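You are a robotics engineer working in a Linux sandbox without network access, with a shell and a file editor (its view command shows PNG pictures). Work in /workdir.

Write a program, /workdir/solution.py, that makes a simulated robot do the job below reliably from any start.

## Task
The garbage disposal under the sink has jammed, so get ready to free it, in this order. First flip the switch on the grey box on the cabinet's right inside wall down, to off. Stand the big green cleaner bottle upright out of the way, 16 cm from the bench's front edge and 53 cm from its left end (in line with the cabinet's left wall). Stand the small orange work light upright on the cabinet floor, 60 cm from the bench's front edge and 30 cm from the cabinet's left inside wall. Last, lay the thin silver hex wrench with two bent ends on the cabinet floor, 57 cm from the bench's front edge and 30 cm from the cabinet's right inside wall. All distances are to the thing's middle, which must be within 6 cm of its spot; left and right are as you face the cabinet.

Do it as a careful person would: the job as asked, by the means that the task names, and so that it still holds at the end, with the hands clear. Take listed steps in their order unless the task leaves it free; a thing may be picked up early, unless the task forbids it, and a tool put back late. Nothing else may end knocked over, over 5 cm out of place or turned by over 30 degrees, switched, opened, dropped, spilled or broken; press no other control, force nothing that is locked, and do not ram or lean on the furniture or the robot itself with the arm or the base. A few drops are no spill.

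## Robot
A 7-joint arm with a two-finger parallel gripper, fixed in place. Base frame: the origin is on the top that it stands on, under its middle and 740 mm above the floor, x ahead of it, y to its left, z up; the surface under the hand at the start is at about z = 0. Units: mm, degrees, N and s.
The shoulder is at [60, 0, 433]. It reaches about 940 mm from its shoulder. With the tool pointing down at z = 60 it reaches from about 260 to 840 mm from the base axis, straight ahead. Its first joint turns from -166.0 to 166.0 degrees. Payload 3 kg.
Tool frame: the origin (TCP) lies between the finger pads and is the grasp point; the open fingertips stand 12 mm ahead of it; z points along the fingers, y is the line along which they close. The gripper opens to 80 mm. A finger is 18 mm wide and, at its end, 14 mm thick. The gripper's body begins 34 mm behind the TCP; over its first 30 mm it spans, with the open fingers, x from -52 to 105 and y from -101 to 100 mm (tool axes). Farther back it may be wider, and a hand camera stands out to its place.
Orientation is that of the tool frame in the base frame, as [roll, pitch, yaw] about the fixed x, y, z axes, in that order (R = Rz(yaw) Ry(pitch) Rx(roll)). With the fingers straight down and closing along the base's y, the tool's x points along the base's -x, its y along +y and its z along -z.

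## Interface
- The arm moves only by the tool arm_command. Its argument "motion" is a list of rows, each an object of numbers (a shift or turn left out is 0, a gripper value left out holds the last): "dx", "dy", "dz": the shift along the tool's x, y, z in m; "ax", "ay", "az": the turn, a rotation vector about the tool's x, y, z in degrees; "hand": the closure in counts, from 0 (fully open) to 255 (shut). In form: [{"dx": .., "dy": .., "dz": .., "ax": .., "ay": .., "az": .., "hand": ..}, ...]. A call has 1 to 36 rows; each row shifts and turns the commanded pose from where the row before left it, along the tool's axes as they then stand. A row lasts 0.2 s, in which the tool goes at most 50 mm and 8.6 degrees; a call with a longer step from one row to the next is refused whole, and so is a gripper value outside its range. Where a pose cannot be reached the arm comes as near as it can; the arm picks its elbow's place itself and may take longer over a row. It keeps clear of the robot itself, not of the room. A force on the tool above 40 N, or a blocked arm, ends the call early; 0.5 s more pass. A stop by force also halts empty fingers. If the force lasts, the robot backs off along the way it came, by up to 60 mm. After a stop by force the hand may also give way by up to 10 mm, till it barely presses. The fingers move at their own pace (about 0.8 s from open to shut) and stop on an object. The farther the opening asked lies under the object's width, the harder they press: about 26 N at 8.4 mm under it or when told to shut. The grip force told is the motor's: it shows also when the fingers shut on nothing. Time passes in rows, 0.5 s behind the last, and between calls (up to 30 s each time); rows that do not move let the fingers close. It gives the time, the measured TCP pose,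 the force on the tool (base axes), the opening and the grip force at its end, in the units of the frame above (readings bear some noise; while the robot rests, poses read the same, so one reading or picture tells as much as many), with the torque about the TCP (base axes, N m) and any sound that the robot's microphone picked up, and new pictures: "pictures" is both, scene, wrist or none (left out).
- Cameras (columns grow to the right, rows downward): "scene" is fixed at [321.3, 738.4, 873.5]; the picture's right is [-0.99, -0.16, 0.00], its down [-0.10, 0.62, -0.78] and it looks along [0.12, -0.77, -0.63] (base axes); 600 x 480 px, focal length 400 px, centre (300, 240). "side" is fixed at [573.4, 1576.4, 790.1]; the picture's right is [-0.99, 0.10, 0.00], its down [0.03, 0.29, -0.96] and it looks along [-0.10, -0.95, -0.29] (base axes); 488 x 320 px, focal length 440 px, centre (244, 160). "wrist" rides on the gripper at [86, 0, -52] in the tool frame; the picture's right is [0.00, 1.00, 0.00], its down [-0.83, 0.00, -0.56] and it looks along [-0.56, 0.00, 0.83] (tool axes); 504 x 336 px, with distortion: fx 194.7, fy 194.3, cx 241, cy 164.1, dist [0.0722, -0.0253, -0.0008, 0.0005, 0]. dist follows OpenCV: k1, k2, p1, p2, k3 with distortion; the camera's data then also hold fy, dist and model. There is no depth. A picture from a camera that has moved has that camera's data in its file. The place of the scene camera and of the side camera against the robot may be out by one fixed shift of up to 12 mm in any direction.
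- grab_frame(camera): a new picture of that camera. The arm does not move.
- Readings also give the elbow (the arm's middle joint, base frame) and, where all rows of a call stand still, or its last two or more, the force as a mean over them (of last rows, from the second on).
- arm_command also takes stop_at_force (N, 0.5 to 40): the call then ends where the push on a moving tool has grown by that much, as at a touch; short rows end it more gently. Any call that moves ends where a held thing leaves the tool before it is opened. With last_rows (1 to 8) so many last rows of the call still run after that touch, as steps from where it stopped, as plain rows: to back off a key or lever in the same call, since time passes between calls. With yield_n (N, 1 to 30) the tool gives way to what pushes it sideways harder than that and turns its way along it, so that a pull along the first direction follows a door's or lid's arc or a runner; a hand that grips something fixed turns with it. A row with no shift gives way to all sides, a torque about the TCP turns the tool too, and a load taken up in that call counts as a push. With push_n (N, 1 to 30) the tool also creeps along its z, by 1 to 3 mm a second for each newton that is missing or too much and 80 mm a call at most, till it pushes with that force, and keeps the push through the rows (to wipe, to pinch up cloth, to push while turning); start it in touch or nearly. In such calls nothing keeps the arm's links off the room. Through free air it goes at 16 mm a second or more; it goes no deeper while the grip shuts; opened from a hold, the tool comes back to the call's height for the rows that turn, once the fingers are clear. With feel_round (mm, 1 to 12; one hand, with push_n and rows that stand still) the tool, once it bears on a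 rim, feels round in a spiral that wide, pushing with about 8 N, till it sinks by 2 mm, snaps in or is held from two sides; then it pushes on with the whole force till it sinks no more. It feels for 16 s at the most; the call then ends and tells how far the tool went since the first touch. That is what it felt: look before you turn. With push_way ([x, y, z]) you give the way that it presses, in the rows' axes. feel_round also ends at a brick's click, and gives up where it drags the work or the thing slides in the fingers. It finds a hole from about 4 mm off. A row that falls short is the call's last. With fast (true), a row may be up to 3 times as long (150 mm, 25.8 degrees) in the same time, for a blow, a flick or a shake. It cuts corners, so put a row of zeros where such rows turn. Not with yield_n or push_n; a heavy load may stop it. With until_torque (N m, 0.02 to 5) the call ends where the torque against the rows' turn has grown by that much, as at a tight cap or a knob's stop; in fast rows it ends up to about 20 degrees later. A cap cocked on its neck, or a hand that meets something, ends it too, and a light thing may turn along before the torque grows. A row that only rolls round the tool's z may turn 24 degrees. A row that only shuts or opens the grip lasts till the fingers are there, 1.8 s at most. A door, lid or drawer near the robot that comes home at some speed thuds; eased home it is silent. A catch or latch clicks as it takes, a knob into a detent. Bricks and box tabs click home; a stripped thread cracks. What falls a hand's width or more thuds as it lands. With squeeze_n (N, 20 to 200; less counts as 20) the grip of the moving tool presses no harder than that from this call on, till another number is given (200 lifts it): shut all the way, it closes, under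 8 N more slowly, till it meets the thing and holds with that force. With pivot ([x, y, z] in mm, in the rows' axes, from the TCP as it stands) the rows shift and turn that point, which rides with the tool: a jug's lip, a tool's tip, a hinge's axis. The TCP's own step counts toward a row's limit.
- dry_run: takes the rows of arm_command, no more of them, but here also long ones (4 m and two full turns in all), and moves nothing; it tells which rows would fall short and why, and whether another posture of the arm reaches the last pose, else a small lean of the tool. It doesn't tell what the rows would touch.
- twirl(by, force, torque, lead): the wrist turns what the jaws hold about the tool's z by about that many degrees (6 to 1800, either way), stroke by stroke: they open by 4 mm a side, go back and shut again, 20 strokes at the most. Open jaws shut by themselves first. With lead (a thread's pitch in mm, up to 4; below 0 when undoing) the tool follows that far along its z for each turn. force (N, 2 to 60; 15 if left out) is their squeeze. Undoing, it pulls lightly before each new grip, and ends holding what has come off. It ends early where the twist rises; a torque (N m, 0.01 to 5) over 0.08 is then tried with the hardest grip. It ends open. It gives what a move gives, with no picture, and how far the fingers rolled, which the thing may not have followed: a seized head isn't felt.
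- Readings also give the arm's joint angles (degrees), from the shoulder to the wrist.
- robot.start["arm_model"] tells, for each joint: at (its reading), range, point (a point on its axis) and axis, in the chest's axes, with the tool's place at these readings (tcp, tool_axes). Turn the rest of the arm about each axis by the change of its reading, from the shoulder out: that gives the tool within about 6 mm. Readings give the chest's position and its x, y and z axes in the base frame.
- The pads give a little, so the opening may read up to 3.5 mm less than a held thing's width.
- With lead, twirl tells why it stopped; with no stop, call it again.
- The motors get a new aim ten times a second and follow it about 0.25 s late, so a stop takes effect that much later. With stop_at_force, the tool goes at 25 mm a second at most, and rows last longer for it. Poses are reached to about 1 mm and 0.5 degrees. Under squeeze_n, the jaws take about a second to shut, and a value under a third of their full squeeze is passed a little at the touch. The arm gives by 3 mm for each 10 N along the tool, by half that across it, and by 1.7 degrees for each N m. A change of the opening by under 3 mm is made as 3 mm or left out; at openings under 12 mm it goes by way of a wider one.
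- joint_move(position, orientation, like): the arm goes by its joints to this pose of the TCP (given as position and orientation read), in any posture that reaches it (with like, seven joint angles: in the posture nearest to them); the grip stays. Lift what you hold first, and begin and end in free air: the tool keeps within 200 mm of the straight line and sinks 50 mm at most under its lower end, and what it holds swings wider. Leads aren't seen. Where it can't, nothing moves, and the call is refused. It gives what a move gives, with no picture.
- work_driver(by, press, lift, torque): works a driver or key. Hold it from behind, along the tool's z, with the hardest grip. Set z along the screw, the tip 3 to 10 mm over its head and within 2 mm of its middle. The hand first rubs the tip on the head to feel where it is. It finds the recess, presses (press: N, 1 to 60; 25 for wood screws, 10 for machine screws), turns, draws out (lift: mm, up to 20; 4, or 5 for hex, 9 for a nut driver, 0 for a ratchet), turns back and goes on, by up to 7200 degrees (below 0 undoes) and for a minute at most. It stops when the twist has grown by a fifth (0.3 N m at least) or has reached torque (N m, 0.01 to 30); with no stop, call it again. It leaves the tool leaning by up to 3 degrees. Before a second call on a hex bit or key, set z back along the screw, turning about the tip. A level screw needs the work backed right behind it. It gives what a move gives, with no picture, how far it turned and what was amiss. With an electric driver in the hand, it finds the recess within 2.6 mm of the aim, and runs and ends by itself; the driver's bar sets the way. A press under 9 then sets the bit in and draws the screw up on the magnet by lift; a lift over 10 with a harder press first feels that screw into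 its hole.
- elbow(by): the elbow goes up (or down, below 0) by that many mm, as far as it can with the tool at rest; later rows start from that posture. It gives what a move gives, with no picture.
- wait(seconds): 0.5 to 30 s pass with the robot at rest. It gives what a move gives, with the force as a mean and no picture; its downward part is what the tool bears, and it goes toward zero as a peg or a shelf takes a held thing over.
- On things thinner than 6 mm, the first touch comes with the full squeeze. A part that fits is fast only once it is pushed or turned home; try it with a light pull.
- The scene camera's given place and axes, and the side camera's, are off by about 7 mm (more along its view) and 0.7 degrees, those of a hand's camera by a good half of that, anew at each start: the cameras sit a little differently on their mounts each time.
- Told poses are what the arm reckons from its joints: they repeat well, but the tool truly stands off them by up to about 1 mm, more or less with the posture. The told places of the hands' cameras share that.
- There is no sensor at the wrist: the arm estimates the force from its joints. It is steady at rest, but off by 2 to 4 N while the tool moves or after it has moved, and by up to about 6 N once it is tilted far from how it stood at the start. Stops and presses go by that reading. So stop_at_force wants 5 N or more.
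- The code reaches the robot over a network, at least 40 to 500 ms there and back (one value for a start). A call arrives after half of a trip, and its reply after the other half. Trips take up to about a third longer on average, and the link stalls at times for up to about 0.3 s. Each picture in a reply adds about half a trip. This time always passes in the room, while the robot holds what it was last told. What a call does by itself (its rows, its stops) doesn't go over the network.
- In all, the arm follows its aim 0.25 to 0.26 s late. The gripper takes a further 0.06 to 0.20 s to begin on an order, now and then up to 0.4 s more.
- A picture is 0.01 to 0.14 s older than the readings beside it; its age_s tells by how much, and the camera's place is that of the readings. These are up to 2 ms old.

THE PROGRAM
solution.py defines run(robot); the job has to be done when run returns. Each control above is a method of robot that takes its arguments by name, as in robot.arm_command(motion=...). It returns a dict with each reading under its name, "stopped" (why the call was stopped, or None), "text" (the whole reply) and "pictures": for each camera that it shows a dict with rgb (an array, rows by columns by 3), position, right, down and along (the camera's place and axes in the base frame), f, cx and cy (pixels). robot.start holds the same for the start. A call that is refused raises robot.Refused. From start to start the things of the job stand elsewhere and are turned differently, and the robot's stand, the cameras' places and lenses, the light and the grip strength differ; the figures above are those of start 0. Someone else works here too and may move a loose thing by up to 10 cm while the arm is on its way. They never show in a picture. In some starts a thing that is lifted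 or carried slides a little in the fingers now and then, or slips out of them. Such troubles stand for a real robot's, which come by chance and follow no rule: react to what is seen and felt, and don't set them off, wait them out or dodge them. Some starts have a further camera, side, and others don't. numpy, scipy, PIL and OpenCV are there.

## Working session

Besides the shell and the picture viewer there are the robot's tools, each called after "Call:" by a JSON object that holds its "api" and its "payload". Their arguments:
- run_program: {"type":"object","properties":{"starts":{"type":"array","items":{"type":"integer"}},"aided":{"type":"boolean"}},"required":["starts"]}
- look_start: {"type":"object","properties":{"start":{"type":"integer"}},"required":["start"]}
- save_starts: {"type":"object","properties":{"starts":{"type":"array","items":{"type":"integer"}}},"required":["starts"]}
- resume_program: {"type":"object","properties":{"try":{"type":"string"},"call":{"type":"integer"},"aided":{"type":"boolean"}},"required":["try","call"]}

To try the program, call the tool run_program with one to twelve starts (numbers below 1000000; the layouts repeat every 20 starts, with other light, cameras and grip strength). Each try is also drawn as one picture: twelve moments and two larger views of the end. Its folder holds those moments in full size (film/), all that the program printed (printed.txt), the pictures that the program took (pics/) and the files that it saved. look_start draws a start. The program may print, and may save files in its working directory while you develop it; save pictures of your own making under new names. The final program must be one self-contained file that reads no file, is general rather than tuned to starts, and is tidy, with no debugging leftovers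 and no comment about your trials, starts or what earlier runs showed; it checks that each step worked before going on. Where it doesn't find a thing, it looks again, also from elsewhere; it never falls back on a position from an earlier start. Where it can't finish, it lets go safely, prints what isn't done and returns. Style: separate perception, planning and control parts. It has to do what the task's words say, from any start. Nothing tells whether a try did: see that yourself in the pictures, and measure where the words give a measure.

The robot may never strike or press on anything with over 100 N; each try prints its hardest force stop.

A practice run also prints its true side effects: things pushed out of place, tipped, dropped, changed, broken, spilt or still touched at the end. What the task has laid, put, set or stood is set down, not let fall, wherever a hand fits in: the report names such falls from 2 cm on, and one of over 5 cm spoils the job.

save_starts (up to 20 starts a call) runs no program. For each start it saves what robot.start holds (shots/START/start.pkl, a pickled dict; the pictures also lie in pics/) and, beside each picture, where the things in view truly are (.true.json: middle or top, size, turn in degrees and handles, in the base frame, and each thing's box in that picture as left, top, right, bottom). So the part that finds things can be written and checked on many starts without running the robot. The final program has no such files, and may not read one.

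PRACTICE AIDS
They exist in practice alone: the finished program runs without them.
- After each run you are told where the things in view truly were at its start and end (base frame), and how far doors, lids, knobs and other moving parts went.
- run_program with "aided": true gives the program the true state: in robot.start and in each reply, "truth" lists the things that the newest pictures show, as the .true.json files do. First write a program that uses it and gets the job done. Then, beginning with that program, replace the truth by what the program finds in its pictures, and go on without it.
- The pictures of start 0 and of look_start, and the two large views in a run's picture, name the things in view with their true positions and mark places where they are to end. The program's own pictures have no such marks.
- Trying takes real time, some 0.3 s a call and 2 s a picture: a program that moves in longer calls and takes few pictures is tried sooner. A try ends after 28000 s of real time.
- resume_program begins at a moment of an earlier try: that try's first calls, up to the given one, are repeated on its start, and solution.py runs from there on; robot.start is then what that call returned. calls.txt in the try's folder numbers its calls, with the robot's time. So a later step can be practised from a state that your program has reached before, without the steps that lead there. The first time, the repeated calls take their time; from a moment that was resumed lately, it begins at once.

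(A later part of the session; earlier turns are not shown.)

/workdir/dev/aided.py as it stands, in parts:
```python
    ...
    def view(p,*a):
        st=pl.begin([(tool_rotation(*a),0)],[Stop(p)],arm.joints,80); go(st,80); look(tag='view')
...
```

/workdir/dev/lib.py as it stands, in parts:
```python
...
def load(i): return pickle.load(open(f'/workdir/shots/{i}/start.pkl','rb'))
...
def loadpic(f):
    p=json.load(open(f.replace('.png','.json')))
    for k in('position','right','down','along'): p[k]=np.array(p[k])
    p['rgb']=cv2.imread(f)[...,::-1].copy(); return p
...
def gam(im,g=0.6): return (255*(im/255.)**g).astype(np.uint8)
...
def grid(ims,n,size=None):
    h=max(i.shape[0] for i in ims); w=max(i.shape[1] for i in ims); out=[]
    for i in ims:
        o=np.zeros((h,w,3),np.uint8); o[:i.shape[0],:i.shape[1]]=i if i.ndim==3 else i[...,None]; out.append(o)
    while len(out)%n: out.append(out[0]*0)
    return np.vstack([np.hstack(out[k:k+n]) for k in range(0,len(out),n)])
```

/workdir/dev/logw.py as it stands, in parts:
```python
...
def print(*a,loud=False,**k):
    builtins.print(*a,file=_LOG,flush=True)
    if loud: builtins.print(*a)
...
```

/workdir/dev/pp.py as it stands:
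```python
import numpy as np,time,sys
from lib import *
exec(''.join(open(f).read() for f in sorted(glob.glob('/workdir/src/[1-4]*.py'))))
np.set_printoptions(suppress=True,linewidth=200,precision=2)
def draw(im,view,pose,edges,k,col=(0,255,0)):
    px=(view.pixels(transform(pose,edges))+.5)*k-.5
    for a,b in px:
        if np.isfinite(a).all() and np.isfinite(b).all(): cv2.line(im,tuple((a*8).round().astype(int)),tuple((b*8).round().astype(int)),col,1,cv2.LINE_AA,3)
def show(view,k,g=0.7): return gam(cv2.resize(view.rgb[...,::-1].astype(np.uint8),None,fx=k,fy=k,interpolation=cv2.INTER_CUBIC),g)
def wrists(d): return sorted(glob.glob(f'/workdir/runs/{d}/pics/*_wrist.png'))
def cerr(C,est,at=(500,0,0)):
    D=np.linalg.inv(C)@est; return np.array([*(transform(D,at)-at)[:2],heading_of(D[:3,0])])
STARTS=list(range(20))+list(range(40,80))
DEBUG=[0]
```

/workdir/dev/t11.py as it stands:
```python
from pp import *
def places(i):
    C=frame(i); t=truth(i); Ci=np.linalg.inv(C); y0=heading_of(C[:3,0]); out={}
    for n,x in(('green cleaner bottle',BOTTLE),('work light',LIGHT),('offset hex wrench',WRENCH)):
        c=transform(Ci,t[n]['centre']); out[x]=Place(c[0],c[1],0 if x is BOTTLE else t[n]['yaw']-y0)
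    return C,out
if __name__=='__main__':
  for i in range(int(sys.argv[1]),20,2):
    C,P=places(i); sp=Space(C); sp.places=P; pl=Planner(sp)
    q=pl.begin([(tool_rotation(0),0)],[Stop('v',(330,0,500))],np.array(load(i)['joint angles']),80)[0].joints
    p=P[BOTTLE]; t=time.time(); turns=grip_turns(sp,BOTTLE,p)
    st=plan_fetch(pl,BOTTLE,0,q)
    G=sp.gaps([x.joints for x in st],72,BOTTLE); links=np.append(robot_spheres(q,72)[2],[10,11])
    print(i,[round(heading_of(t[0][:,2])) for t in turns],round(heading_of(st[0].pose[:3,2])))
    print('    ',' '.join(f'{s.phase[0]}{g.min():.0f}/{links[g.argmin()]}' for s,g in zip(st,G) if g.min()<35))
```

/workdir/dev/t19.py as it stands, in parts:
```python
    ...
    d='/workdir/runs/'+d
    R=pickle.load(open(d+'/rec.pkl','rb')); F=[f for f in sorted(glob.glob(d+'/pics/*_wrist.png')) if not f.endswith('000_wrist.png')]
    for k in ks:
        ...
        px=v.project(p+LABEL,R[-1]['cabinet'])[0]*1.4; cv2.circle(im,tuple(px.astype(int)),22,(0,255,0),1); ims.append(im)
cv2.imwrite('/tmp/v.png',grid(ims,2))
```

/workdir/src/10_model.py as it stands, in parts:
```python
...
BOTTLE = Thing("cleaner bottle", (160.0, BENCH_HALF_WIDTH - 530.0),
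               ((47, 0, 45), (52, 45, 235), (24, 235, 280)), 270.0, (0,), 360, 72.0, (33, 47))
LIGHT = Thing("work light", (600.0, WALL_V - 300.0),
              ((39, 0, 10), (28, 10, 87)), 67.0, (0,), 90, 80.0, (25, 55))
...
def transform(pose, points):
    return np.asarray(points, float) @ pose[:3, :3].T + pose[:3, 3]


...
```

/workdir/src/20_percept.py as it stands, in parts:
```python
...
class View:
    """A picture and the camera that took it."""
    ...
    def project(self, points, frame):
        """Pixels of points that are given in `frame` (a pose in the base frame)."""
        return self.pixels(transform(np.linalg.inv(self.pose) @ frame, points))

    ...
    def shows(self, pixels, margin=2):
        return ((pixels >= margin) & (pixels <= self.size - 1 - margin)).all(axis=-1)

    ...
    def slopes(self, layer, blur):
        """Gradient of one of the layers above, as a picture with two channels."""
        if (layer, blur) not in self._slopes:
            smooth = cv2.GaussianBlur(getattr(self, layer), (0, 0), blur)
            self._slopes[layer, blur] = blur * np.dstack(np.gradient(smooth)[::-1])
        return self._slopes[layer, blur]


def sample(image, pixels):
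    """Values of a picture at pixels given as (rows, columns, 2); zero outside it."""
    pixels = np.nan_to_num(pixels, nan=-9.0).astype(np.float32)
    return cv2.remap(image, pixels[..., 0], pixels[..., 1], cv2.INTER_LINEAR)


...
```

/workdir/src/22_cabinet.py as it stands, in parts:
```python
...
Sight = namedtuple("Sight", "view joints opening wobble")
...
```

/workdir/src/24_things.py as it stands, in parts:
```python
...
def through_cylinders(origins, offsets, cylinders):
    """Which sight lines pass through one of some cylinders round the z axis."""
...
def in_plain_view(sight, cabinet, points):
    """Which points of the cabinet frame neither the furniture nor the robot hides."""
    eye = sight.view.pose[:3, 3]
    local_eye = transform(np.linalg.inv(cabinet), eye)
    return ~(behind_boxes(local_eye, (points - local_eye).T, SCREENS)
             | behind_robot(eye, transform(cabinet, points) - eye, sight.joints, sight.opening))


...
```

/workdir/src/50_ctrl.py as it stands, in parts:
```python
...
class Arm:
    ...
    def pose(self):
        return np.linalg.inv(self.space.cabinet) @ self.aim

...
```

Call:
{"api": "run_program", "payload": {"starts": [120,121,122,123,124,125,126,127,128,129,130,131]}}

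```text
start 120: the program ran to its end; ended at 172 s after 81 calls; force stops 0; side effects: none; picture: runs/017_start120/film.png
truly, at the start (base frame, mm): green cleaner bottle middle [818.0, -33.0, 138.0], turned 97.0 degrees; bench front strip top [145.0, 138.0, 0.0], turned -135.0 degrees; work light middle [498.0, 83.0, 41.0], turned -107.0 degrees; sink cabinet floor top [410.0, -269.0, 0.0], turned -135.0 degrees; offset hex wrench middle [375.0, -7.0, 3.0], turned -123.0 degrees; white bottle cap middle [818.0, -33.0, 270.0], turned 97.0 degrees; work light button middle [498.0, 83.0, 85.0], slid to -0.0 (shut 0.0, open 3.0); left cabinet door middle [873.0, 368.0, 307.0], turned to 177.0 degrees (shut 0.0, open 178.0)
truly, at the end (base frame, mm): disposal switch middle [197.0, -464.0, 294.0], turned to -25.0 degrees (shut -25.0, open 25.0); green cleaner bottle middle [481.0, 423.0, 138.0], turned 98.0 degrees; bench front strip top [145.0, 138.0, 0.0], turned -135.0 degrees; work light middle [578.0, -99.0, 41.0], turned -107.0 degrees; sink cabinet floor top [410.0, -269.0, 0.0], turned -135.0 degrees; offset hex wrench middle [357.0, -278.0, 3.0], turned -122.0 degrees
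truly, parts that move: work light button slides from 0 (shut) to 3 (open) mm: -0 at the start, -0 to -0 on the way, -0 at the end; left cabinet door turns from 0 (shut) to 178 (open) degrees: 177 at the start, 177 to 177 on the way, 177 at the end; disposal switch turns from -25 (shut) to 25 (open) degrees: 25 at the start, -25 to 25 on the way, -25 at the end; tank temperature dial turns from -70 (shut) to 70 (open) degrees: 0 at the start, 0 to 0 on the way, 0 at the end; right cabinet door turns from 0 (shut) to 178 (open) degrees: 177 at the start, 177 to 177 on the way, 177 at the end; strap clasp turns from 0 (shut) to 90 (open) degrees: 0 at the start, 0 to 0 on the way, 0 at the end; extinguisher strap turns from 0 (shut) to 115 (open) degrees: 0 at the start, 0 to 0 on the way, 0 at the end; spray bottle trigger turns from 0 (shut) to 20 (open) degrees: -0 at the start, -0 to -0 on the way, -0 at the end
The switch is off and all three things are on their spots.

start 121: the program ran to its end; ended at 171 s after 96 calls; force stops 0; side effects: none; picture: runs/017_start121/film.png
truly, at the start (base frame, mm): disposal switch middle [467.0, -239.0, 306.0], turned to 25.0 degrees (shut -25.0, open 25.0); green cleaner bottle middle [602.0, 505.0, 138.0], turned 142.0 degrees; bench front strip top [5.0, 150.0, 0.0], turned -90.0 degrees; work light middle [280.0, 366.0, 41.0], turned -3.0 degrees; sink cabinet floor top [480.0, 50.0, 0.0], turned -90.0 degrees; offset hex wrench middle [279.0, 228.0, 3.0], turned -2.0 degrees
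truly, at the end (base frame, mm): disposal switch middle [467.0, -239.0, 294.0], turned to -24.9 degrees (shut -25.0, open 25.0); green cleaner bottle middle [37.0, 588.0, 138.0], turned 176.0 degrees; bench front strip top [5.0, 150.0, 0.0], turned -90.0 degrees; work light middle [477.0, 286.0, 41.0], turned -39.0 degrees; sink cabinet floor top [480.0, 50.0, 0.0], turned -90.0 degrees; offset hex wrench middle [450.0, 6.0, 3.0], turned 0.0 degrees
truly, parts that move: disposal switch turns from -25 (shut) to 25 (open) degrees: 25 at the start, -24.9 to 25 on the way, -24.9 at the end; work light button slides from 0 (shut) to 3 (open) mm: -0 at the start, -0 to -0 on the way, -0 at the end; tank temperature dial turns from -70 (shut) to 70 (open) degrees: 0 at the start, 0 to 0 on the way, 0 at the end; right cabinet door turns from 0 (shut) to 178 (open) degrees: 177 at the start, 177 to 177 on the way, 177 at the end; left cabinet door turns from 0 (shut) to 178 (open) degrees: 177 at the start, 177 to 177 on the way, 177 at the end; strap clasp turns from 0 (shut) to 90 (open) degrees: 0 at the start, 0 to 0 on the way, 0 at the end; extinguisher strap turns from 0 (shut) to 115 (open) degrees: 0 at the start, 0 to 0 on the way, 0 at the end; spray bottle trigger turns from 0 (shut) to 20 (open) degrees: -0 at the start, -0 to -0 on the way, -0 at the end
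The switch is off and all three things are on their spots.

start 122: the program ran to its end; ended at 186 s after 85 calls; force stops 0; side effects: none; picture: runs/017_start122/film.png
truly, at the start (base frame, mm): disposal switch middle [161.0, -499.0, 306.0], turned to 25.0 degrees (shut -25.0, open 25.0); green cleaner bottle middle [783.0, -69.0, 138.0], turned 97.0 degrees; work light middle [561.0, 117.0, 41.0], turned 132.0 degrees; sink cabinet floor top [375.0, -304.0, 0.0], turned -135.0 degrees; offset hex wrench middle [369.0, -18.0, 3.0], turned -129.0 degrees; work light button middle [561.0, 117.0, 85.0], slid to -0.0 (shut 0.0, open 3.0); white bottle cap middle [783.0, -69.0, 270.0], turned 97.0 degrees
truly, at the end (base frame, mm): disposal switch middle [161.0, -499.0, 294.0], turned to -25.0 degrees (shut -25.0, open 25.0); green cleaner bottle middle [456.0, 392.0, 138.0], turned 68.0 degrees; work light middle [543.0, -136.0, 41.0], turned 101.0 degrees; sink cabinet floor top [375.0, -304.0, 0.0], turned -135.0 degrees; offset hex wrench middle [328.0, -309.0, 3.0], turned -131.0 degrees
truly, parts that move: disposal switch turns from -25 (shut) to 25 (open) degrees: 25 at the start, -25 to 25 on the way, -25 at the end; work light button slides from 0 (shut) to 3 (open) mm: -0 at the start, -0 to -0 on the way, -0 at the end; tank temperature dial turns from -70 (shut) to 70 (open) degrees: 0 at the start, 0 to 0 on the way, 0 at the end; right cabinet door turns from 0 (shut) to 178 (open) degrees: 177 at the start, 177 to 177 on the way, 177 at the end; left cabinet door turns from 0 (shut) to 178 (open) degrees: 177 at the start, 177 to 177 on the way, 177 at the end; strap clasp turns from 0 (shut) to 90 (open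) degrees: 0 at the start, 0 to 0 on the way, 0 at the end; extinguisher strap turns from 0 (shut) to 115 (open) degrees: 0 at the start, 0 to 0 on the way, 0 at the end; spray bottle trigger turns from 0 (shut) to 20 (open) degrees: -0 at the start, -0 to -0 on the way, -0 at the end
The switch is off and all three things are on their spots.

start 123: the program ran to its end; ended at 181 s after 99 calls; force stops 0; side effects: none; picture: runs/017_start123/film.png
truly, at the start (base frame, mm): disposal switch middle [467.0, -289.0, 306.0], turned to 25.0 degrees (shut -25.0, open 25.0); green cleaner bottle middle [602.0, 455.0, 138.0], turned 142.0 degrees; work light middle [327.0, 365.0, 41.0], turned -167.0 degrees; sink cabinet floor top [480.0, 0.0, 0.0], turned -90.0 degrees; offset hex wrench middle [281.0, 236.0, 3.0], turned 97.0 degrees
truly, at the end (base frame, mm): disposal switch middle [467.0, -289.0, 294.0], turned to -25.0 degrees (shut -25.0, open 25.0); green cleaner bottle middle [36.0, 529.0, 138.0], turned 80.0 degrees; work light middle [476.0, 239.0, 41.0], turned -137.0 degrees; sink cabinet floor top [480.0, 0.0, 0.0], turned -90.0 degrees; offset hex wrench middle [453.0, -46.0, 3.0], turned 135.0 degrees
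truly, parts that move: disposal switch turns from -25 (shut) to 25 (open) degrees: 25 at the start, -25 to 25 on the way, -25 at the end; work light button slides from 0 (shut) to 3 (open) mm: -0 at the start, -0 to -0 on the way, -0 at the end; tank temperature dial turns from -70 (shut) to 70 (open) degrees: 0 at the start, 0 to 0 on the way, 0 at the end; right cabinet door turns from 0 (shut) to 178 (open) degrees: 177 at the start, 177 to 177 on the way, 177 at the end; left cabinet door turns from 0 (shut) to 178 (open) degrees: 177 at the start, 177 to 177 on the way, 177 at the end; strap clasp turns from 0 (shut) to 90 (open) degrees: 0 at the start, 0 to 0 on the way, 0 at the end; extinguisher strap turns from 0 (shut) to 115 (open) degrees: 0 at the start, 0 to 0 on the way, 0 at the end; spray bottle trigger turns from 0 (shut) to 20 (open) degrees: -0 at the start, -0 to -0 on the way, -0 at the end
The switch is off and all three things are on their spots.

start 124: the program ran to its end; ended at 169 s after 94 calls; force stops 0; side effects: none; picture: runs/017_start124/film.png
truly, at the start (base frame, mm): disposal switch middle [467.0, -289.0, 306.0], turned to 25.0 degrees (shut -25.0, open 25.0); green cleaner bottle middle [602.0, 455.0, 138.0], turned 142.0 degrees; work light middle [256.0, 277.0, 41.0], turned 54.0 degrees; sink cabinet floor top [480.0, 0.0, 0.0], turned -90.0 degrees; offset hex wrench middle [270.0, 160.0, 3.0], turned -78.0 degrees
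truly, at the end (base frame, mm): disposal switch middle [467.0, -289.0, 294.0], turned to -25.0 degrees (shut -25.0, open 25.0); green cleaner bottle middle [46.0, 540.0, 138.0], turned 140.0 degrees; work light middle [480.0, 237.0, 41.0], turned 54.0 degrees; sink cabinet floor top [480.0, 0.0, 0.0], turned -90.0 degrees; offset hex wrench middle [450.0, -42.0, 3.0], turned -70.0 degrees
truly, parts that move: disposal switch turns from -25 (shut) to 25 (open) degrees: 25 at the start, -25 to 25 on the way, -25 at the end; work light button slides from 0 (shut) to 3 (open) mm: -0 at the start, -0 to -0 on the way, -0 at the end; tank temperature dial turns from -70 (shut) to 70 (open) degrees: 0 at the start, 0 to 0 on the way, 0 at the end; right cabinet door turns from 0 (shut) to 178 (open) degrees: 177 at the start, 177 to 177 on the way, 177 at the end; left cabinet door turns from 0 (shut) to 178 (open) degrees: 177 at the start, 177 to 177 on the way, 177 at the end; strap clasp turns from 0 (shut) to 90 (open) degrees: 0 at the start, 0 to 0 on the way, 0 at the end; extinguisher strap turns from 0 (shut) to 115 (open) degrees: 0 at the start, 0 to 0 on the way, 0 at the end; spray bottle trigger turns from 0 (shut) to 20 (open) degrees: -0 at the start, -0 to -0 on the way, -0 at the end
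The switch is off and all three things are on their spots.

start 125: the program ran to its end; ended at 186 s after 99 calls; force stops 0; side effects: none; picture: runs/017_start125/film.png
truly, at the start (base frame, mm): green cleaner bottle middle [747.0, -104.0, 138.0], turned 97.0 degrees; work light middle [472.0, 17.0, 41.0], turned -150.0 degrees; sink cabinet floor top [339.0, -339.0, 0.0], turned -135.0 degrees; offset hex wrench middle [378.0, -5.0, 3.0], turned -45.0 degrees
truly, at the end (base frame, mm): disposal switch middle [126.0, -535.0, 294.0], turned to -25.0 degrees (shut -25.0, open 25.0); green cleaner bottle middle [413.0, 353.0, 138.0], turned 114.0 degrees; work light middle [509.0, -167.0, 41.0], turned -153.0 degrees; sink cabinet floor top [339.0, -339.0, 0.0], turned -135.0 degrees; offset hex wrench middle [293.0, -348.0, 3.0], turned -85.0 degrees
truly, parts that move: work light button slides from 0 (shut) to 3 (open) mm: -0 at the start, -0 to -0 on the way, -0 at the end; disposal switch turns from -25 (shut) to 25 (open) degrees: 25 at the start, -25 to 25 on the way, -25 at the end; tank temperature dial turns from -70 (shut) to 70 (open) degrees: 0 at the start, 0 to 0 on the way, 0 at the end; right cabinet door turns from 0 (shut) to 178 (open) degrees: 177 at the start, 177 to 177 on the way, 177 at the end; strap clasp turns from 0 (shut) to 90 (open) degrees: 0 at the start, 0 to 0 on the way, 0 at the end; extinguisher strap turns from 0 (shut) to 115 (open) degrees: 0 at the start, 0 to 0 on the way, 0 at the end; left cabinet door turns from 0 (shut) to 178 (open) degrees: 177 at the start, 177 to 177 on the way, 177 at the end; spray bottle trigger turns from 0 (shut) to 20 (open) degrees: -0 at the start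, -0 to -0 on the way, -0 at the end
The switch is off and all three things are on their spots.

start 126: the program ran to its end; ended at 175 s after 85 calls; force stops 0; side effects: none; picture: runs/017_start126/film.png
truly, at the start (base frame, mm): green cleaner bottle middle [747.0, -104.0, 138.0], turned 97.0 degrees; work light middle [518.0, 63.0, 41.0], turned -88.0 degrees; sink cabinet floor top [339.0, -339.0, 0.0], turned -135.0 degrees; offset hex wrench middle [348.0, -44.0, 3.0], turned -157.0 degrees
truly, at the end (base frame, mm): disposal switch middle [126.0, -535.0, 294.0], turned to -24.9 degrees (shut -25.0, open 25.0); green cleaner bottle middle [402.0, 344.0, 138.0], turned 43.0 degrees; work light middle [504.0, -172.0, 41.0], turned -88.0 degrees; sink cabinet floor top [339.0, -339.0, 0.0], turned -135.0 degrees; offset hex wrench middle [288.0, -347.0, 3.0], turned -158.0 degrees
truly, parts that move: work light button slides from 0 (shut) to 3 (open) mm: -0 at the start, -0 to -0 on the way, -0 at the end; disposal switch turns from -25 (shut) to 25 (open) degrees: 25 at the start, -24.9 to 25 on the way, -24.9 at the end; left cabinet door turns from 0 (shut) to 178 (open) degrees: 177 at the start, 177 to 177 on the way, 177 at the end; tank temperature dial turns from -70 (shut) to 70 (open) degrees: 0 at the start, 0 to 0 on the way, 0 at the end; right cabinet door turns from 0 (shut) to 178 (open) degrees: 177 at the start, 177 to 177 on the way, 177 at the end; strap clasp turns from 0 (shut) to 90 (open) degrees: 0 at the start, 0 to 0 on the way, 0 at the end; extinguisher strap turns from 0 (shut) to 115 (open) degrees: 0 at the start, 0 to 0 on the way, 0 at the end
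The switch is off and all three things are on their spots.

start 127: the program ran to its end; ended at 194 s after 103 calls; force stops 0; side effects: none; picture: runs/017_start127/film.png
truly, at the start (base frame, mm): green cleaner bottle middle [602.0, 555.0, 138.0], turned 142.0 degrees; bench front strip top [5.0, 200.0, 0.0], turned -90.0 degrees; work light middle [304.0, 479.0, 41.0], turned -163.0 degrees; sink cabinet floor top [480.0, 100.0, 0.0], turned -90.0 degrees; offset hex wrench middle [270.0, 260.0, 3.0], turned -78.0 degrees
truly, at the end (base frame, mm): disposal switch middle [467.0, -189.0, 294.0], turned to -25.0 degrees (shut -25.0, open 25.0); green cleaner bottle middle [45.0, 641.0, 138.0], turned 178.0 degrees; bench front strip top [5.0, 200.0, 0.0], turned -90.0 degrees; work light middle [484.0, 339.0, 41.0], turned -129.0 degrees; sink cabinet floor top [480.0, 100.0, 0.0], turned -90.0 degrees; offset hex wrench middle [453.0, 61.0, 3.0], turned -79.0 degrees
truly, parts that move: work light button slides from 0 (shut) to 3 (open) mm: -0 at the start, -0 to -0 on the way, -0 at the end; disposal switch turns from -25 (shut) to 25 (open) degrees: 25 at the start, -25 to 25 on the way, -25 at the end; tank temperature dial turns from -70 (shut) to 70 (open) degrees: 0 at the start, 0 to 0 on the way, 0 at the end; right cabinet door turns from 0 (shut) to 178 (open) degrees: 177 at the start, 177 to 177 on the way, 177 at the end; strap clasp turns from 0 (shut) to 90 (open) degrees: 0 at the start, 0 to 0 on the way, 0 at the end; extinguisher strap turns from 0 (shut) to 115 (open) degrees: 0 at the start, 0 to 0 on the way, 0 at the end; left cabinet door turns from 0 (shut) to 178 (open) degrees: 177 at the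 start, 177 to 177 on the way, 177 at the end
The switch is off and all three things are on their spots.

start 128: the program ran to its end; ended at 185 s after 86 calls; force stops 0; side effects: none; picture: runs/017_start128/film.png
truly, at the start (base frame, mm): green cleaner bottle middle [783.0, -69.0, 138.0], turned 97.0 degrees; bench front strip top [110.0, 103.0, 0.0], turned -135.0 degrees; work light middle [520.0, 40.0, 41.0], turned 4.0 degrees; sink cabinet floor top [375.0, -304.0, 0.0], turned -135.0 degrees; offset hex wrench middle [390.0, 1.0, 3.0], turned 153.0 degrees
truly, at the end (base frame, mm): disposal switch middle [161.0, -499.0, 294.0], turned to -25.0 degrees (shut -25.0, open 25.0); green cleaner bottle middle [454.0, 387.0, 138.0], turned 144.0 degrees; bench front strip top [110.0, 103.0, 0.0], turned -135.0 degrees; work light middle [546.0, -131.0, 41.0], turned 4.0 degrees; sink cabinet floor top [375.0, -304.0, 0.0], turned -135.0 degrees; offset hex wrench middle [329.0, -313.0, 3.0], turned 155.0 degrees
truly, parts that move: work light button slides from 0 (shut) to 3 (open) mm: -0 at the start, -0 to -0 on the way, -0 at the end; disposal switch turns from -25 (shut) to 25 (open) degrees: 25 at the start, -25 to 25 on the way, -25 at the end; tank temperature dial turns from -70 (shut) to 70 (open) degrees: 0 at the start, 0 to 0 on the way, 0 at the end; right cabinet door turns from 0 (shut) to 178 (open) degrees: 177 at the start, 177 to 177 on the way, 177 at the end; left cabinet door turns from 0 (shut) to 178 (open) degrees: 177 at the start, 177 to 177 on the way, 177 at the end; strap clasp turns from 0 (shut) to 90 (open) degrees: 0 at the start, 0 to 0 on the way, 0 at the end; extinguisher strap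 turns from 0 (shut) to 115 (open) degrees: 0 at the start, 0 to 0 on the way, 0 at the end; spray bottle trigger turns from 0 (shut) to 20 (open) degrees: -0 at the start, -0 to -0 on the way, -0 at the end
The switch is off and all three things are on their spots.

start 129: the program ran to its end; ended at 225 s after 116 calls; force stops 0; side effects: none; picture: runs/017_start129/film.png
truly, at the start (base frame, mm): disposal switch middle [467.0, -239.0, 306.0], turned to 25.0 degrees (shut -25.0, open 25.0); green cleaner bottle middle [602.0, 505.0, 138.0], turned 142.0 degrees; bench front strip top [5.0, 150.0, 0.0], turned -90.0 degrees; work light middle [276.0, 272.0, 41.0], turned 136.0 degrees; sink cabinet floor top [480.0, 50.0, 0.0], turned -90.0 degrees; offset hex wrench middle [285.0, 167.0, 3.0], turned 176.0 degrees
truly, at the end (base frame, mm): disposal switch middle [467.0, -239.0, 294.0], turned to -25.0 degrees (shut -25.0, open 25.0); green cleaner bottle middle [49.0, 577.0, 138.0], turned -172.0 degrees; bench front strip top [5.0, 150.0, 0.0], turned -90.0 degrees; work light middle [479.0, 287.0, 41.0], turned 120.0 degrees; sink cabinet floor top [480.0, 50.0, 0.0], turned -90.0 degrees; offset hex wrench middle [452.0, 6.0, 3.0], turned 174.0 degrees
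truly, parts that move: disposal switch turns from -25 (shut) to 25 (open) degrees: 25 at the start, -25 to 25 on the way, -25 at the end; work light button slides from 0 (shut) to 3 (open) mm: -0 at the start, -0 to -0 on the way, -0 at the end; tank temperature dial turns from -70 (shut) to 70 (open) degrees: 0 at the start, 0 to 0 on the way, 0 at the end; right cabinet door turns from 0 (shut) to 178 (open) degrees: 177 at the start, 177 to 177 on the way, 177 at the end; left cabinet door turns from 0 (shut) to 178 (open) degrees: 177 at the start, 177 to 177 on the way, 177 at the end; strap clasp turns from 0 (shut) to 90 (open) degrees: 0 at the start, 0 to 0 on the way, 0 at the end; extinguisher strap turns from 0 (shut) to 115 (open) degrees: 0 at the start, 0 to 0 on the way, 0 at the end; spray bottle trigger turns from 0 (shut) to 20 (open) degrees: -0 at the start, -0 to -0 on the way, -0 at the end
The switch is off and all three things are on their spots.

start 130: the program ran to its end; ended at 149 s after 94 calls; force stops 0; side effects: green bottle tipped; green bottle was dropped, not set down; picture: runs/017_start130/film.png
truly, at the start (base frame, mm): green cleaner bottle middle [602.0, 505.0, 138.0], turned 142.0 degrees; bench front strip top [5.0, 150.0, 0.0], turned -90.0 degrees; work light middle [309.0, 460.0, 41.0], turned 46.0 degrees; sink cabinet floor top [480.0, 50.0, 0.0], turned -90.0 degrees; offset hex wrench middle [280.0, 216.0, 3.0], turned 73.0 degrees; white bottle cap middle [602.0, 505.0, 270.0], turned 142.0 degrees
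truly, at the end (base frame, mm): disposal switch middle [467.0, -239.0, 294.0], turned to -25.0 degrees (shut -25.0, open 25.0); green cleaner bottle middle [423.0, 507.0, 51.0], turned 72.0 degrees; bench front strip top [5.0, 150.0, 0.0], turned -90.0 degrees; work light middle [309.0, 460.0, 41.0], turned 46.0 degrees; sink cabinet floor top [480.0, 50.0, 0.0], turned -90.0 degrees; offset hex wrench middle [280.0, 216.0, 3.0], turned 73.0 degrees
truly, parts that move: work light button slides from 0 (shut) to 3 (open) mm: -0 at the start, -0 to -0 on the way, -0 at the end; disposal switch turns from -25 (shut) to 25 (open) degrees: 25 at the start, -25 to 25 on the way, -25 at the end; tank temperature dial turns from -70 (shut) to 70 (open) degrees: 0 at the start, 0 to 0 on the way, 0 at the end; right cabinet door turns from 0 (shut) to 178 (open) degrees: 177 at the start, 177 to 177 on the way, 177 at the end; left cabinet door turns from 0 (shut) to 178 (open) degrees: 177 at the start, 177 to 177 on the way, 177 at the end; strap clasp turns from 0 (shut) to 90 (open) degrees: 0 at the start, 0 to 0 on the way, 0 at the end; extinguisher strap turns from 0 (shut) to 115 (open) degrees: 0 at the start, 0 to 0 on the way, 0 at the end
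Stopped, as the cleaner bottle could not be set down on its spot. Not done: put the cleaner bottle on its spot; put the work light on its spot; put the hex wrench on its spot; check the result.

start 131: the program ran to its end; ended at 180 s after 98 calls; force stops 0; side effects: none; picture: runs/017_start131/film.png
truly, at the start (base frame, mm): green cleaner bottle middle [783.0, -69.0, 138.0], turned 97.0 degrees; bench front strip top [110.0, 103.0, 0.0], turned -135.0 degrees; work light middle [430.0, 47.0, 41.0], turned 139.0 degrees; sink cabinet floor top [375.0, -304.0, 0.0], turned -135.0 degrees; offset hex wrench middle [360.0, -33.0, 3.0], turned 68.0 degrees; work light button middle [430.0, 47.0, 85.0], slid to -0.0 (shut 0.0, open 3.0); white bottle cap middle [783.0, -69.0, 270.0], turned 97.0 degrees
truly, at the end (base frame, mm): disposal switch middle [161.0, -499.0, 294.0], turned to -24.9 degrees (shut -25.0, open 25.0); green cleaner bottle middle [440.0, 387.0, 138.0], turned 87.0 degrees; bench front strip top [110.0, 103.0, 0.0], turned -135.0 degrees; work light middle [541.0, -135.0, 41.0], turned 110.0 degrees; sink cabinet floor top [375.0, -304.0, 0.0], turned -135.0 degrees; offset hex wrench middle [322.0, -315.0, 3.0], turned 66.0 degrees
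truly, parts that move: work light button slides from 0 (shut) to 3 (open) mm: -0 at the start, -0 to -0 on the way, -0 at the end; disposal switch turns from -25 (shut) to 25 (open) degrees: 25 at the start, -24.9 to 25 on the way, -24.9 at the end; tank temperature dial turns from -70 (shut) to 70 (open) degrees: 0 at the start, 0 to 0 on the way, 0 at the end; right cabinet door turns from 0 (shut) to 178 (open) degrees: 177 at the start, 177 to 177 on the way, 177 at the end; left cabinet door turns from 0 (shut) to 178 (open) degrees: 177 at the start, 177 to 177 on the way, 177 at the end; strap clasp turns from 0 (shut) to 90 (open) degrees: 0 at the start, 0 to 0 on the way, 0 at the end; extinguisher strap turns from 0 (shut) to 115 (open) degrees: 0 at the start, 0 to 0 on the way, 0 at the end; spray bottle trigger turns from 0 (shut) to 20 (open) degrees: -0 at the start, -0 to -0 on the way, -0 at the end
The switch is off and all three things are on their spots.
```

```bash
cd /workdir/dev; python ev.py 017; awk '/===== cleaner/,0' ../runs/017_start130/log.txt | cut -c1-230 | head -50
```

```text
120 (4,5,0.3)0.51 (0,-0,0.0)0.44 b(3,2) b(-1,1) b(-2,0) gap 13.0 path 13.0 fetches 3 presses 1 clicks 1
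121 (1,1,0.1)0.69 (-1,-4,0.3)0.5 b(-3,4) b(3,3) b(2,3) gap 13.0 path 27.0 fetches 3 presses 1 clicks 1
122 (3,2,0.1)0.67 (1,-3,0.2)0.56 b(-7,-3) b(-1,0) b(-1,1) gap 13.0 path 31.0 fetches 3 presses 1 clicks 1
123 (-0,3,0.4)0.67 (-1,-4,0.7)0.46 b(-7,1) b(12,4) b(7,1) gap 12.0 path -8.0 fetches 3 presses 1 clicks 1
124 (-0,1,-0.2)0.69 (0,-4,-0.2)0.58 b(-3,-2) b(3,6) b(-2,4) gap 8.0 path -12.0 fetches 3 presses 1 clicks 1
125 (2,2,0.1)0.71 (2,1,0.2)0.61 b(4,4) b(-0,-3) b(0,-3) gap 11.0 path -22.0 fetches 4 presses 1 clicks 1
126 (5,3,0.2)0.68 (-0,-3,-0.1)0.52 b(4,3) b(-0,6) b(-1,5) gap 12.0 path -18.0 fetches 3 presses 1 clicks 1
127 (-23,8,-4.3)0.56 (3,0,-0.1)0.56 b(-5,-4) b(-4,1) b(-4,0) gap 13.0 path 35.0 fetches 4 presses 1 clicks 1
128 (2,6,-0.3)0.61 (2,1,0.0)0.61 b(5,3) b(-1,-0) b(-2,-2) gap 13.0 path 31.0 fetches 3 presses 1 clicks 1
129 (-2,3,-0.1)0.69 (-1,-4,0.2)0.55 b(-3,0) b(1,1) b(1,2) gap 13.0 path -7.0 fetches 5 presses 1 clicks 1
       63 arm_c t 128.5 [533.6, 140.3, 106.8] q [75, 32, -27, 139, 50, 19, -18] F [0.6, -0.7, -0.2] w 41.2 0.0 ['stopped in row 19: the held thing left the tool; the commanded p
       76 arm_c t 150.7 [519.5, 139.3, 106.7] q [83, 34, -33, 140, 59, 21, -32] F [-0.1, -1.0, 0.5] w 41.4 0.0 ['stopped in row 6: the held thing left the tool; the commanded po
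130 (2,4,-0.1)0.59 (-2,-4,-0.1)0.51 b(-12,-3) b(2,6) b(1,4) b(-124,-20) b(-204,-56) gap 8.0 path -5.0 fetches 7 presses 1 clicks 1
       39 arm_c t 70.2 [675.3, 317.5, 310.1] q [83, 30, -34, 121, -142, 52, -5] F [-4.6, 4.5, 0.5] w 33.5 0.0 ['stopped in row 11: the held thing left the tool; the commanded po
       40 arm_c t 71.5 [675.3, 317.6, 310.1] q [83, 30, -34, 121, -142, 52, -6] F [-4.6, 4.3, 0.9] w 79.6 0.0 ['heard: thud']
131 (3,4,0.4)0.67 (-2,-4,0.3)0.56 b(-4,-2) b(4,3) b(3,3) b(-72,-26) b(-71,-28) b(-72,-27) gap 13.0 path 31.0 fetches 4 presses 1 clicks 1
       39 arm_c t 69.3 [625.5, 309.6, 309.6] q [55, 33, -49, 134, -144, 64, 7] F [0.4, 1.6, -1.7] w 32.3 0.0 ['stopped in row 16: the held thing left the tool; the commanded pos
===== cleaner bottle
27 arm_c t 44.2 [543.8, -319.6, 335.3] q [0, -16, -6, 167, -111, 64, -119] F [-5.3, 5.0, 0.8] w 72.2 0.1 
   # 27 plan_fetch  (48, 4, 'gap', 17.0, 'h', -153, 'top', 310)  2.9s
   # path (3, 37.0) [88.7, 30.5, -35.5, 130.2, -147.1, 58.7, 2.0] 0.1s
   # 33 find_thing cleaner bottle [724.4, 360.8, 0.0] [[1.0, 0.51]] 0.3s
   # 33 plan_onward  (56, 3, 'gap', 8.0, 'h', -153, 'top', 310)  2.2s
34 arm_c t 59.8 [679.9, 338.0, 271.8] q [80, 37, -32, 117, -149, 53, 2] F [-5.5, 2.9, 1.2] w 72.2 0.2 
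   # 35 find_thing cleaner bottle [722.9, 359.2, 0.0] [[1.0, 0.52]] 0.2s
   # 35 plan_onward  (50, 3, 'gap', 10.0, 'h', -153, 'top', 310)  1.7s
36 arm_c t 65.2 [722.1, 359.0, 269.8] q [75, 43, -31, 107, -150, 48, 2] F [-6.6, 3.1, 2.3] w 72.2 0.0 
37 arm_c t 66.8 [722.3, 358.6, 270.0] q [75, 43, -31, 107, -150, 48, 2] F [-6.8, 2.7, 2.2] w 42.1 26.5 
38 arm_c t 67.6 [722.3, 358.6, 270.0] q [75, 43, -31, 107, -150, 48, 2] F [-6.5, 2.5, 2.0] w 42.1 27.1 
39 arm_c t 70.2 [675.3, 317.5, 310.1] q [83, 30, -34, 121, -142, 52, -5] F [-4.6, 4.5, 0.5] w 33.5 0.0 ['stopped in row 11: the held thing left the tool; the commanded pose is now the measured on']
40 arm_c t 71.5 [675.3, 317.6, 310.1] q [83, 30, -34, 121, -142, 52, -6] F [-4.6, 4.3, 0.9] w 79.6 0.0 ['heard: thud']
41 arm_c t 72.4 [675.2, 317.6, 310.0] q [83, 30, -34, 121, -142, 52, -6] F [-4.4, 4.5, 0.8] w 72.5 0.1 
42 arm_c t 74.6 [601.0, 288.2, 313.0] q [88, 20, -33, 136, -139, 60, -8] F [-5.1, 3.9, 1.1] w 72.5 0.0 
   # 43 find_thing cleaner bottle [597.8, 334.6, 0.0] [[0.96, 0.61]] 0.2s
44 arm_c t 75.7 [601.1, 288.3, 313.0] q [88, 20, -33, 136, -139, 60, -8] F [-5.2, 3.8, 1.3] w 72.5 0.0 
   # 44 plan_fetch  (43, 3, 'gap', 29.0, 'h', -143, 'top', 310)  2.8s
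   # path (3, 22.0) [93.2, 26.5, -29.7, 148.3, -150.1, 82.5, 7.0] 0.0s
   # 47 find_thing cleaner bottle [517.7, 299.2, 0.0] [[0.95, 0.73]] 0.1s
48 arm_c t 81.1 [518.2, 274.6, 259.6] q [92, 26, -29, 148, -150, 82, 7] F [-6.0, 3.4, 1.4] w 72.5 0.1 
49 arm_c t 83.3 [455.2, 226.3, 251.2] q [96, 22, -24, 160, -143, 91, 8] F [-6.1, 3.5, 1.0] w 72.5 0.1 
   # 50 find_thing cleaner bottle [460.9, 265.4, 0.0] [[0.89, 0.5]] 0.1s
51 arm_c t 84.3 [455.5, 226.4, 251.3] q [96, 22, -24, 160, -143, 91, 7] F [-6.1, 3.4, 1.1] w 72.5 0.2 
   # 51 plan_fetch  (41, 0, 'gap', 32.0, 'h', -170, 'top', 310)  2.2s
   # path (3, -5.0) [65.2, 16.9, 27.0, 150.5, -99.8, 93.2, -15.3] 0.6s
   # 55 find_thing cleaner bottle [437.3, 307.3, 0.0] [[0.95, 0.38]] 0.2s
56 arm_c t 92.1 [362.3, 247.9, 273.6] q [65, 17, 27, 150, -100, 93, -15] F [-5.8, 4.4, 0.7] w 72.5 0.0 
57 arm_c t 94.4 [283.6, 234.2, 275.9] q [72, 18, 34, 150, -87, 98, -14] F [-5.9, 5.0, 0.8] w 72.5 0.0 
   # 58 find_thing cleaner bottle [394.4, 300.2, 0.0] [[0.95, 0.39]] 0.3s
59 arm_c t 95.6 [284.0, 234.2, 276.1] q [72, 18, 34, 150, -87, 98, -14] F [-6.1, 5.3, 0.9] w 72.5 0.1 
   # 59 plan_fetch  (31, 0, 'gap', 35.0, 'h', -161, 'top', 310)  3.3s
   # path (2, 57.0) [69.7, 17.4, 31.3, 150.9, -100.1, 94.5, -15.3] 0.0s
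   # 61 find_thing cleaner bottle [410.7, 314.9, 0.0] [[0.97, 0.41]] 0.1s
   # 61 plan_onward  (34, 0, 'gap', 35.0, 'h', -161, 'top', 310)  0.7s
62 arm_c t 103.4 [363.6, 298.7, 271.7] q [65, 19, 26, 147, -110, 90, -18] F [-6.3, 4.3, 0.6] w 72.5 0.1 
   # 63 find_thing cleaner bottle [444.8, 333.3, 0.0] [[0.96, 0.44]] 0.2s
64 arm_c t 104.4 [363.6, 298.7, 271.6] q [65, 19, 26, 147, -110, 90, -18] F [-6.4, 4.5, 0.5] w 72.5 0.1 
65 arm_c t 106.6 [287.8, 272.8, 274.1] q [71, 18, 32, 150, -99, 95, -16] F [-6.0, 4.7, 2.5] w 72.5 0.1 
   # 66 find_thing cleaner bottle [402.6, 314.9, 0.0] [[0.97, 0.4]] 0.3s
67 arm_c t 107.8 [288.1, 272.9, 274.1] q [70, 18, 32, 150, -99, 96, -16] F [-6.0, 4.9, 2.1] w 72.5 0.0 
   # 67 plan_fetch  (27, 0, 'gap', 36.0, 'h', -161, 'top', 310)  2.8s
   # path (2, 57.0) [68.9, 18.6, 30.5, 148.8, -101.9, 94.2, -16.5] 0.0s
   # 69 find_thing cleaner bottle [416.1, 322.2, 0.0] [[0.97, 0.41]] 0.3s
   # 69 plan_onward  (36, 0, 'gap', 37.0, 'h', -161, 'top', 310)  1.1s
70 arm_c t 115.4 [369.0, 306.4, 271.6] q [64, 20, 25, 146, -111, 90, -18] F [-5.9, 3.3, 1.8] w 72.5 0.0 
   # 71 find_thing cleaner bottle [446.7, 337.5, 0.0] [[0.95, 0.45]] 0.2s
72 arm_c t 116.5 [368.7, 306.5, 272.1] q [64, 20, 25, 146, -111, 90, -18] F [-6.0, 3.5, 1.8] w 72.5 0.1 
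73 arm_c t 118.7 [293.5, 281.0, 274.6] q [70, 19, 32, 149, -100, 95, -17] F [-5.5, 4.6, 1.5] w 72.5 0.1 
```

View /workdir/runs/017_start130/film.png

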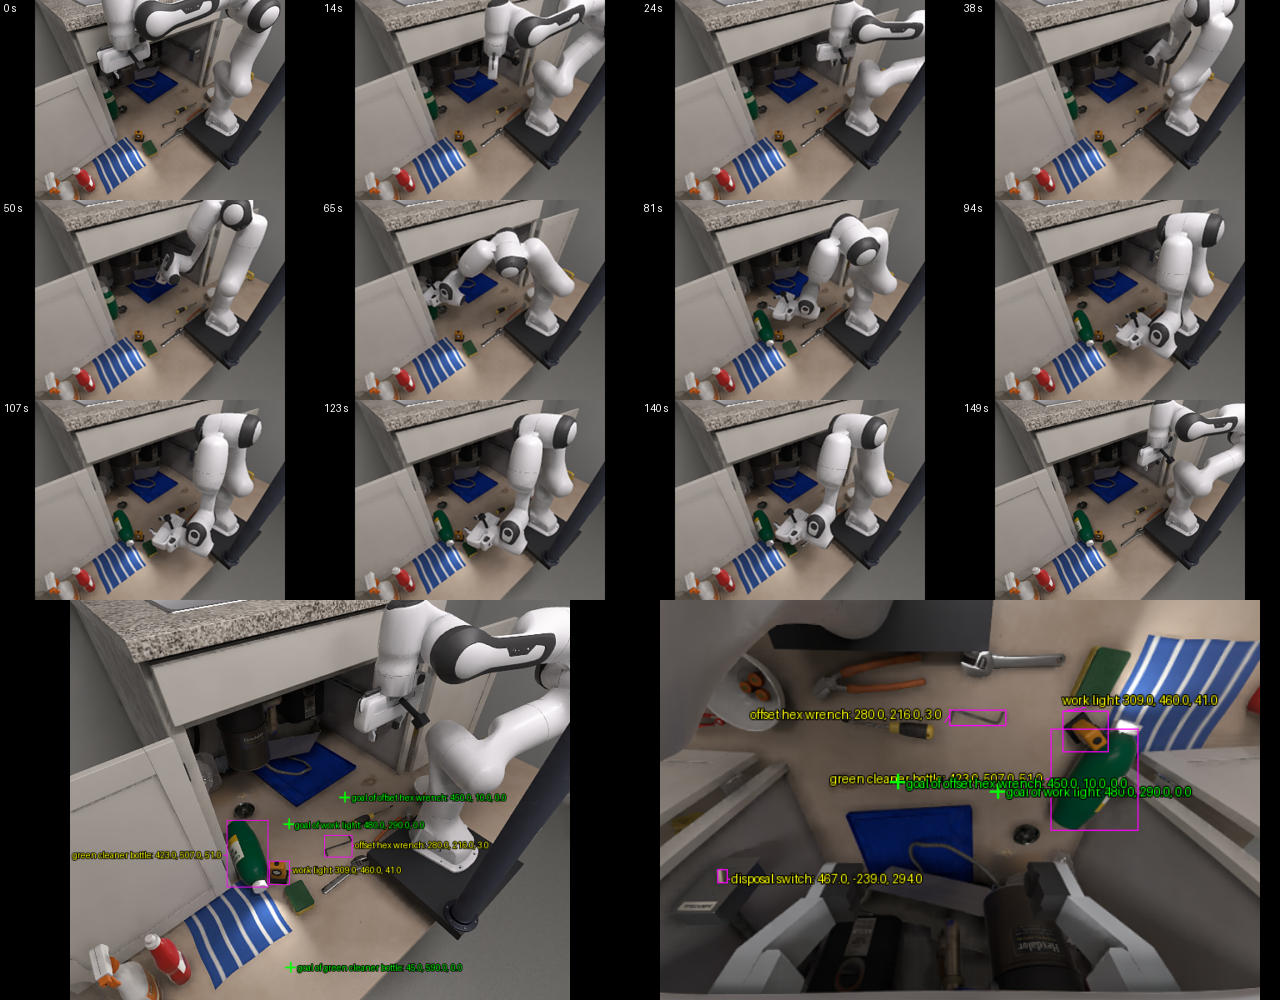

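```bash
cd /workdir/dev; export OMP_NUM_THREADS=1; grep "left the tool" ../runs/0*/log.txt | sed 's/q \[.*\] F/F/; s/arm_c//; s/: the held.*//' | cut -c9-150; cat > t21.py <<'E'
from pp import *
import pickle
def rec(d):
    d='/workdir/runs/'+d
    R=pickle.load(open(d+'/rec.pkl','rb')); F=[f for f in sorted(glob.glob(d+'/pics/*_wrist.png')) if not f.endswith('000_wrist.png')]
    return [(Sight(View(loadpic(f),R[-1]['mount']),r['joints'],r['opening'],0),r) for r,f in zip(R,F)],R[-1]['cabinet']
def ortho(s,C,z=0,ur=(880,60),vr=(640,-200),k=1.25):
    us=np.arange(ur[0],ur[1],-k); vs=np.arange(vr[0],vr[1],-k); V,U=np.meshgrid(vs,us)
    im=gam(np.clip(sample(s.view.rgb[...,::-1].copy(),s.view.project(np.stack([U,V,0*U+z],-1),C)),0,255),0.8)
    for u in range(100,900,100): y=int((ur[0]-u)/k); im[y,::4]=(0,255,255); cv2.putText(im,str(u),(2,y-2),0,.4,(0,255,255))
    for v in range(-400,700,100):
        x=int((vr[0]-v)/k)
        if 0<=x<im.shape[1]: im[::4,x]=(0,255,255); cv2.putText(im,str(v),(x+2,12),0,.4,(0,255,255))
    return im,lambda p:(int((vr[0]-p[1])/k),int((ur[0]-p[0])/k))
if __name__=='__main__':
    S,C=rec('017_start130'); ims=[]
    for k in(0,1):
        im,px=ortho(S[k][0],C); cv2.circle(im,px((675,317)),int(36/1.25),(0,0,255),1); ims.append(im)
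    cv2.imwrite('/tmp/v.png',grid(ims,2))
E
python t21.py
```

```text
007_start25/log.txt:37  t 56.4 [690.9, 340.1, 305.5] F [1.2, 1.7, -1.6] w 0.0 24.8 ['stopped in row 6
007_start29/log.txt:36  t 43.9 [705.6, 347.0, 301.3] F [3.0, 0.0, -0.2] w 0.0 21.0 ['stopped in row 4
007_start36/log.txt:83  t 112.3 [551.2, 154.4, 103.8] F [-0.7, -0.1, -1.4] w 0.0 27.6 ['stopped in row 10
015_start103/log.txt:67  t 113.8 [491.0, 248.9, 103.4] F [-0.8, 0.2, -1.1] w 0.0 14.2 ['stopped in row 8
015_start104/log.txt:42 joint t 91.0 [650.6, 309.5, 312.4] F [-1.7, 0.5, 0.0] w 0.0 24.4 ['stopped
015_start104/log.txt:54  t 117.6 [631.8, 314.0, 303.6] F [-1.3, -2.3, 0.2] w 0.0 24.3 ['stopped in row 5
015_start109/log.txt:62  t 109.1 [450.4, 140.1, 103.6] F [-0.9, 0.6, 0.2] w 0.0 28.5 ['heard: click', 'stopped in row 8
015_start109/log.txt:74  t 130.3 [584.9, 139.9, 103.7] F [0.7, -0.6, -0.6] w 0.0 32.9 ['stopped in row 18
016_start100/log.txt:36  t 67.5 [698.7, 339.1, 309.8] F [1.4, 0.4, -0.5] w 33.0 0.1 ['stopped in row 6
016_start109/log.txt:64  t 114.6 [463.6, 139.8, 107.3] F [-0.6, 0.2, -0.9] w 40.0 0.0 ['stopped in row 11
017_start129/log.txt:63  t 128.5 [533.6, 140.3, 106.8] F [0.6, -0.7, -0.2] w 41.2 0.0 ['stopped in row 19
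017_start129/log.txt:76  t 150.7 [519.5, 139.3, 106.7] F [-0.1, -1.0, 0.5] w 41.4 0.0 ['stopped in row 6
017_start130/log.txt:39  t 70.2 [675.3, 317.5, 310.1] F [-4.6, 4.5, 0.5] w 33.5 0.0 ['stopped in row 11
017_start131/log.txt:39  t 69.3 [625.5, 309.6, 309.6] F [0.4, 1.6, -1.7] w 32.3 0.0 ['stopped in row 16
```

View /tmp/v.png

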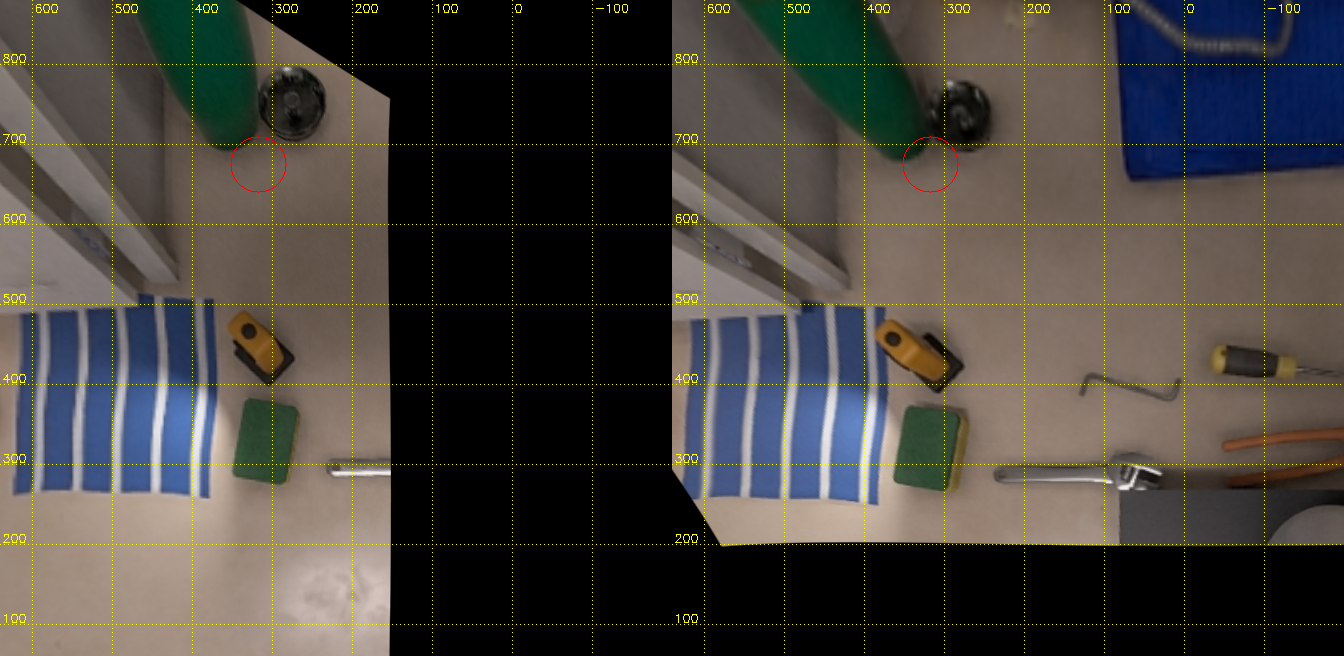

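```bash
cd /workdir/dev; export OMP_NUM_THREADS=1; cat > t22.py <<'E'
from t21 import *
from t11 import places
CELL=5.0
US,VS=np.arange(40,900,CELL),np.arange(-520,700,CELL)
def clutter(sights,C,P):
    points=np.stack(np.meshgrid(US,VS,[0.0],indexing='ij'),-1)[:,:,0]; flat=points.reshape(-1,3)
    out=[]
    for s in sights:
        v=s.view; px=v.project(points,C)
        edge=np.linalg.norm(v.slopes('light',1.0),axis=2)/0.09+np.linalg.norm(v.slopes('warmth',1.0),axis=2)/0.09
        clear=in_plain_view(s,C,flat)&v.shows(px,4).ravel()
        eye=transform(np.linalg.inv(C),v.pose[:3,3])
        for t in(BOTTLE,LIGHT):
            clear&=~through_cylinders((eye-(*P[t][:2],0))[:,None],(flat-eye).T,np.add(t.body,(8,0,8)))
        out.append(np.where(clear.reshape(len(US),-1),sample(edge,px),np.nan))
    return np.nan_to_num(np.fmin.reduce(out))
ims=[]
for d in('017_start130','017_start131','017_start125','016_start113','015_start103','017_start127'):
    S,C=rec(d); P=places(int(d[-3:])%20)[1]; t=time.time()
    c=clutter([S[0][0],S[1][0]],C,P); print(time.time()-t)
    im=np.uint8(np.clip(c*100,0,255)); im=np.dstack([im,im,np.where(c>1,255,im)]).astype(np.uint8)
    ims.append(cv2.resize(im[::-1,::-1],None,fx=2,fy=2,interpolation=0))
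cv2.imwrite('/tmp/v.png',grid(ims,3))
E
python t22.py
```

```text
0.766883134841919
0.6119735240936279
0.6123137474060059
0.5833761692047119
0.5808038711547852
0.7371742725372314
```

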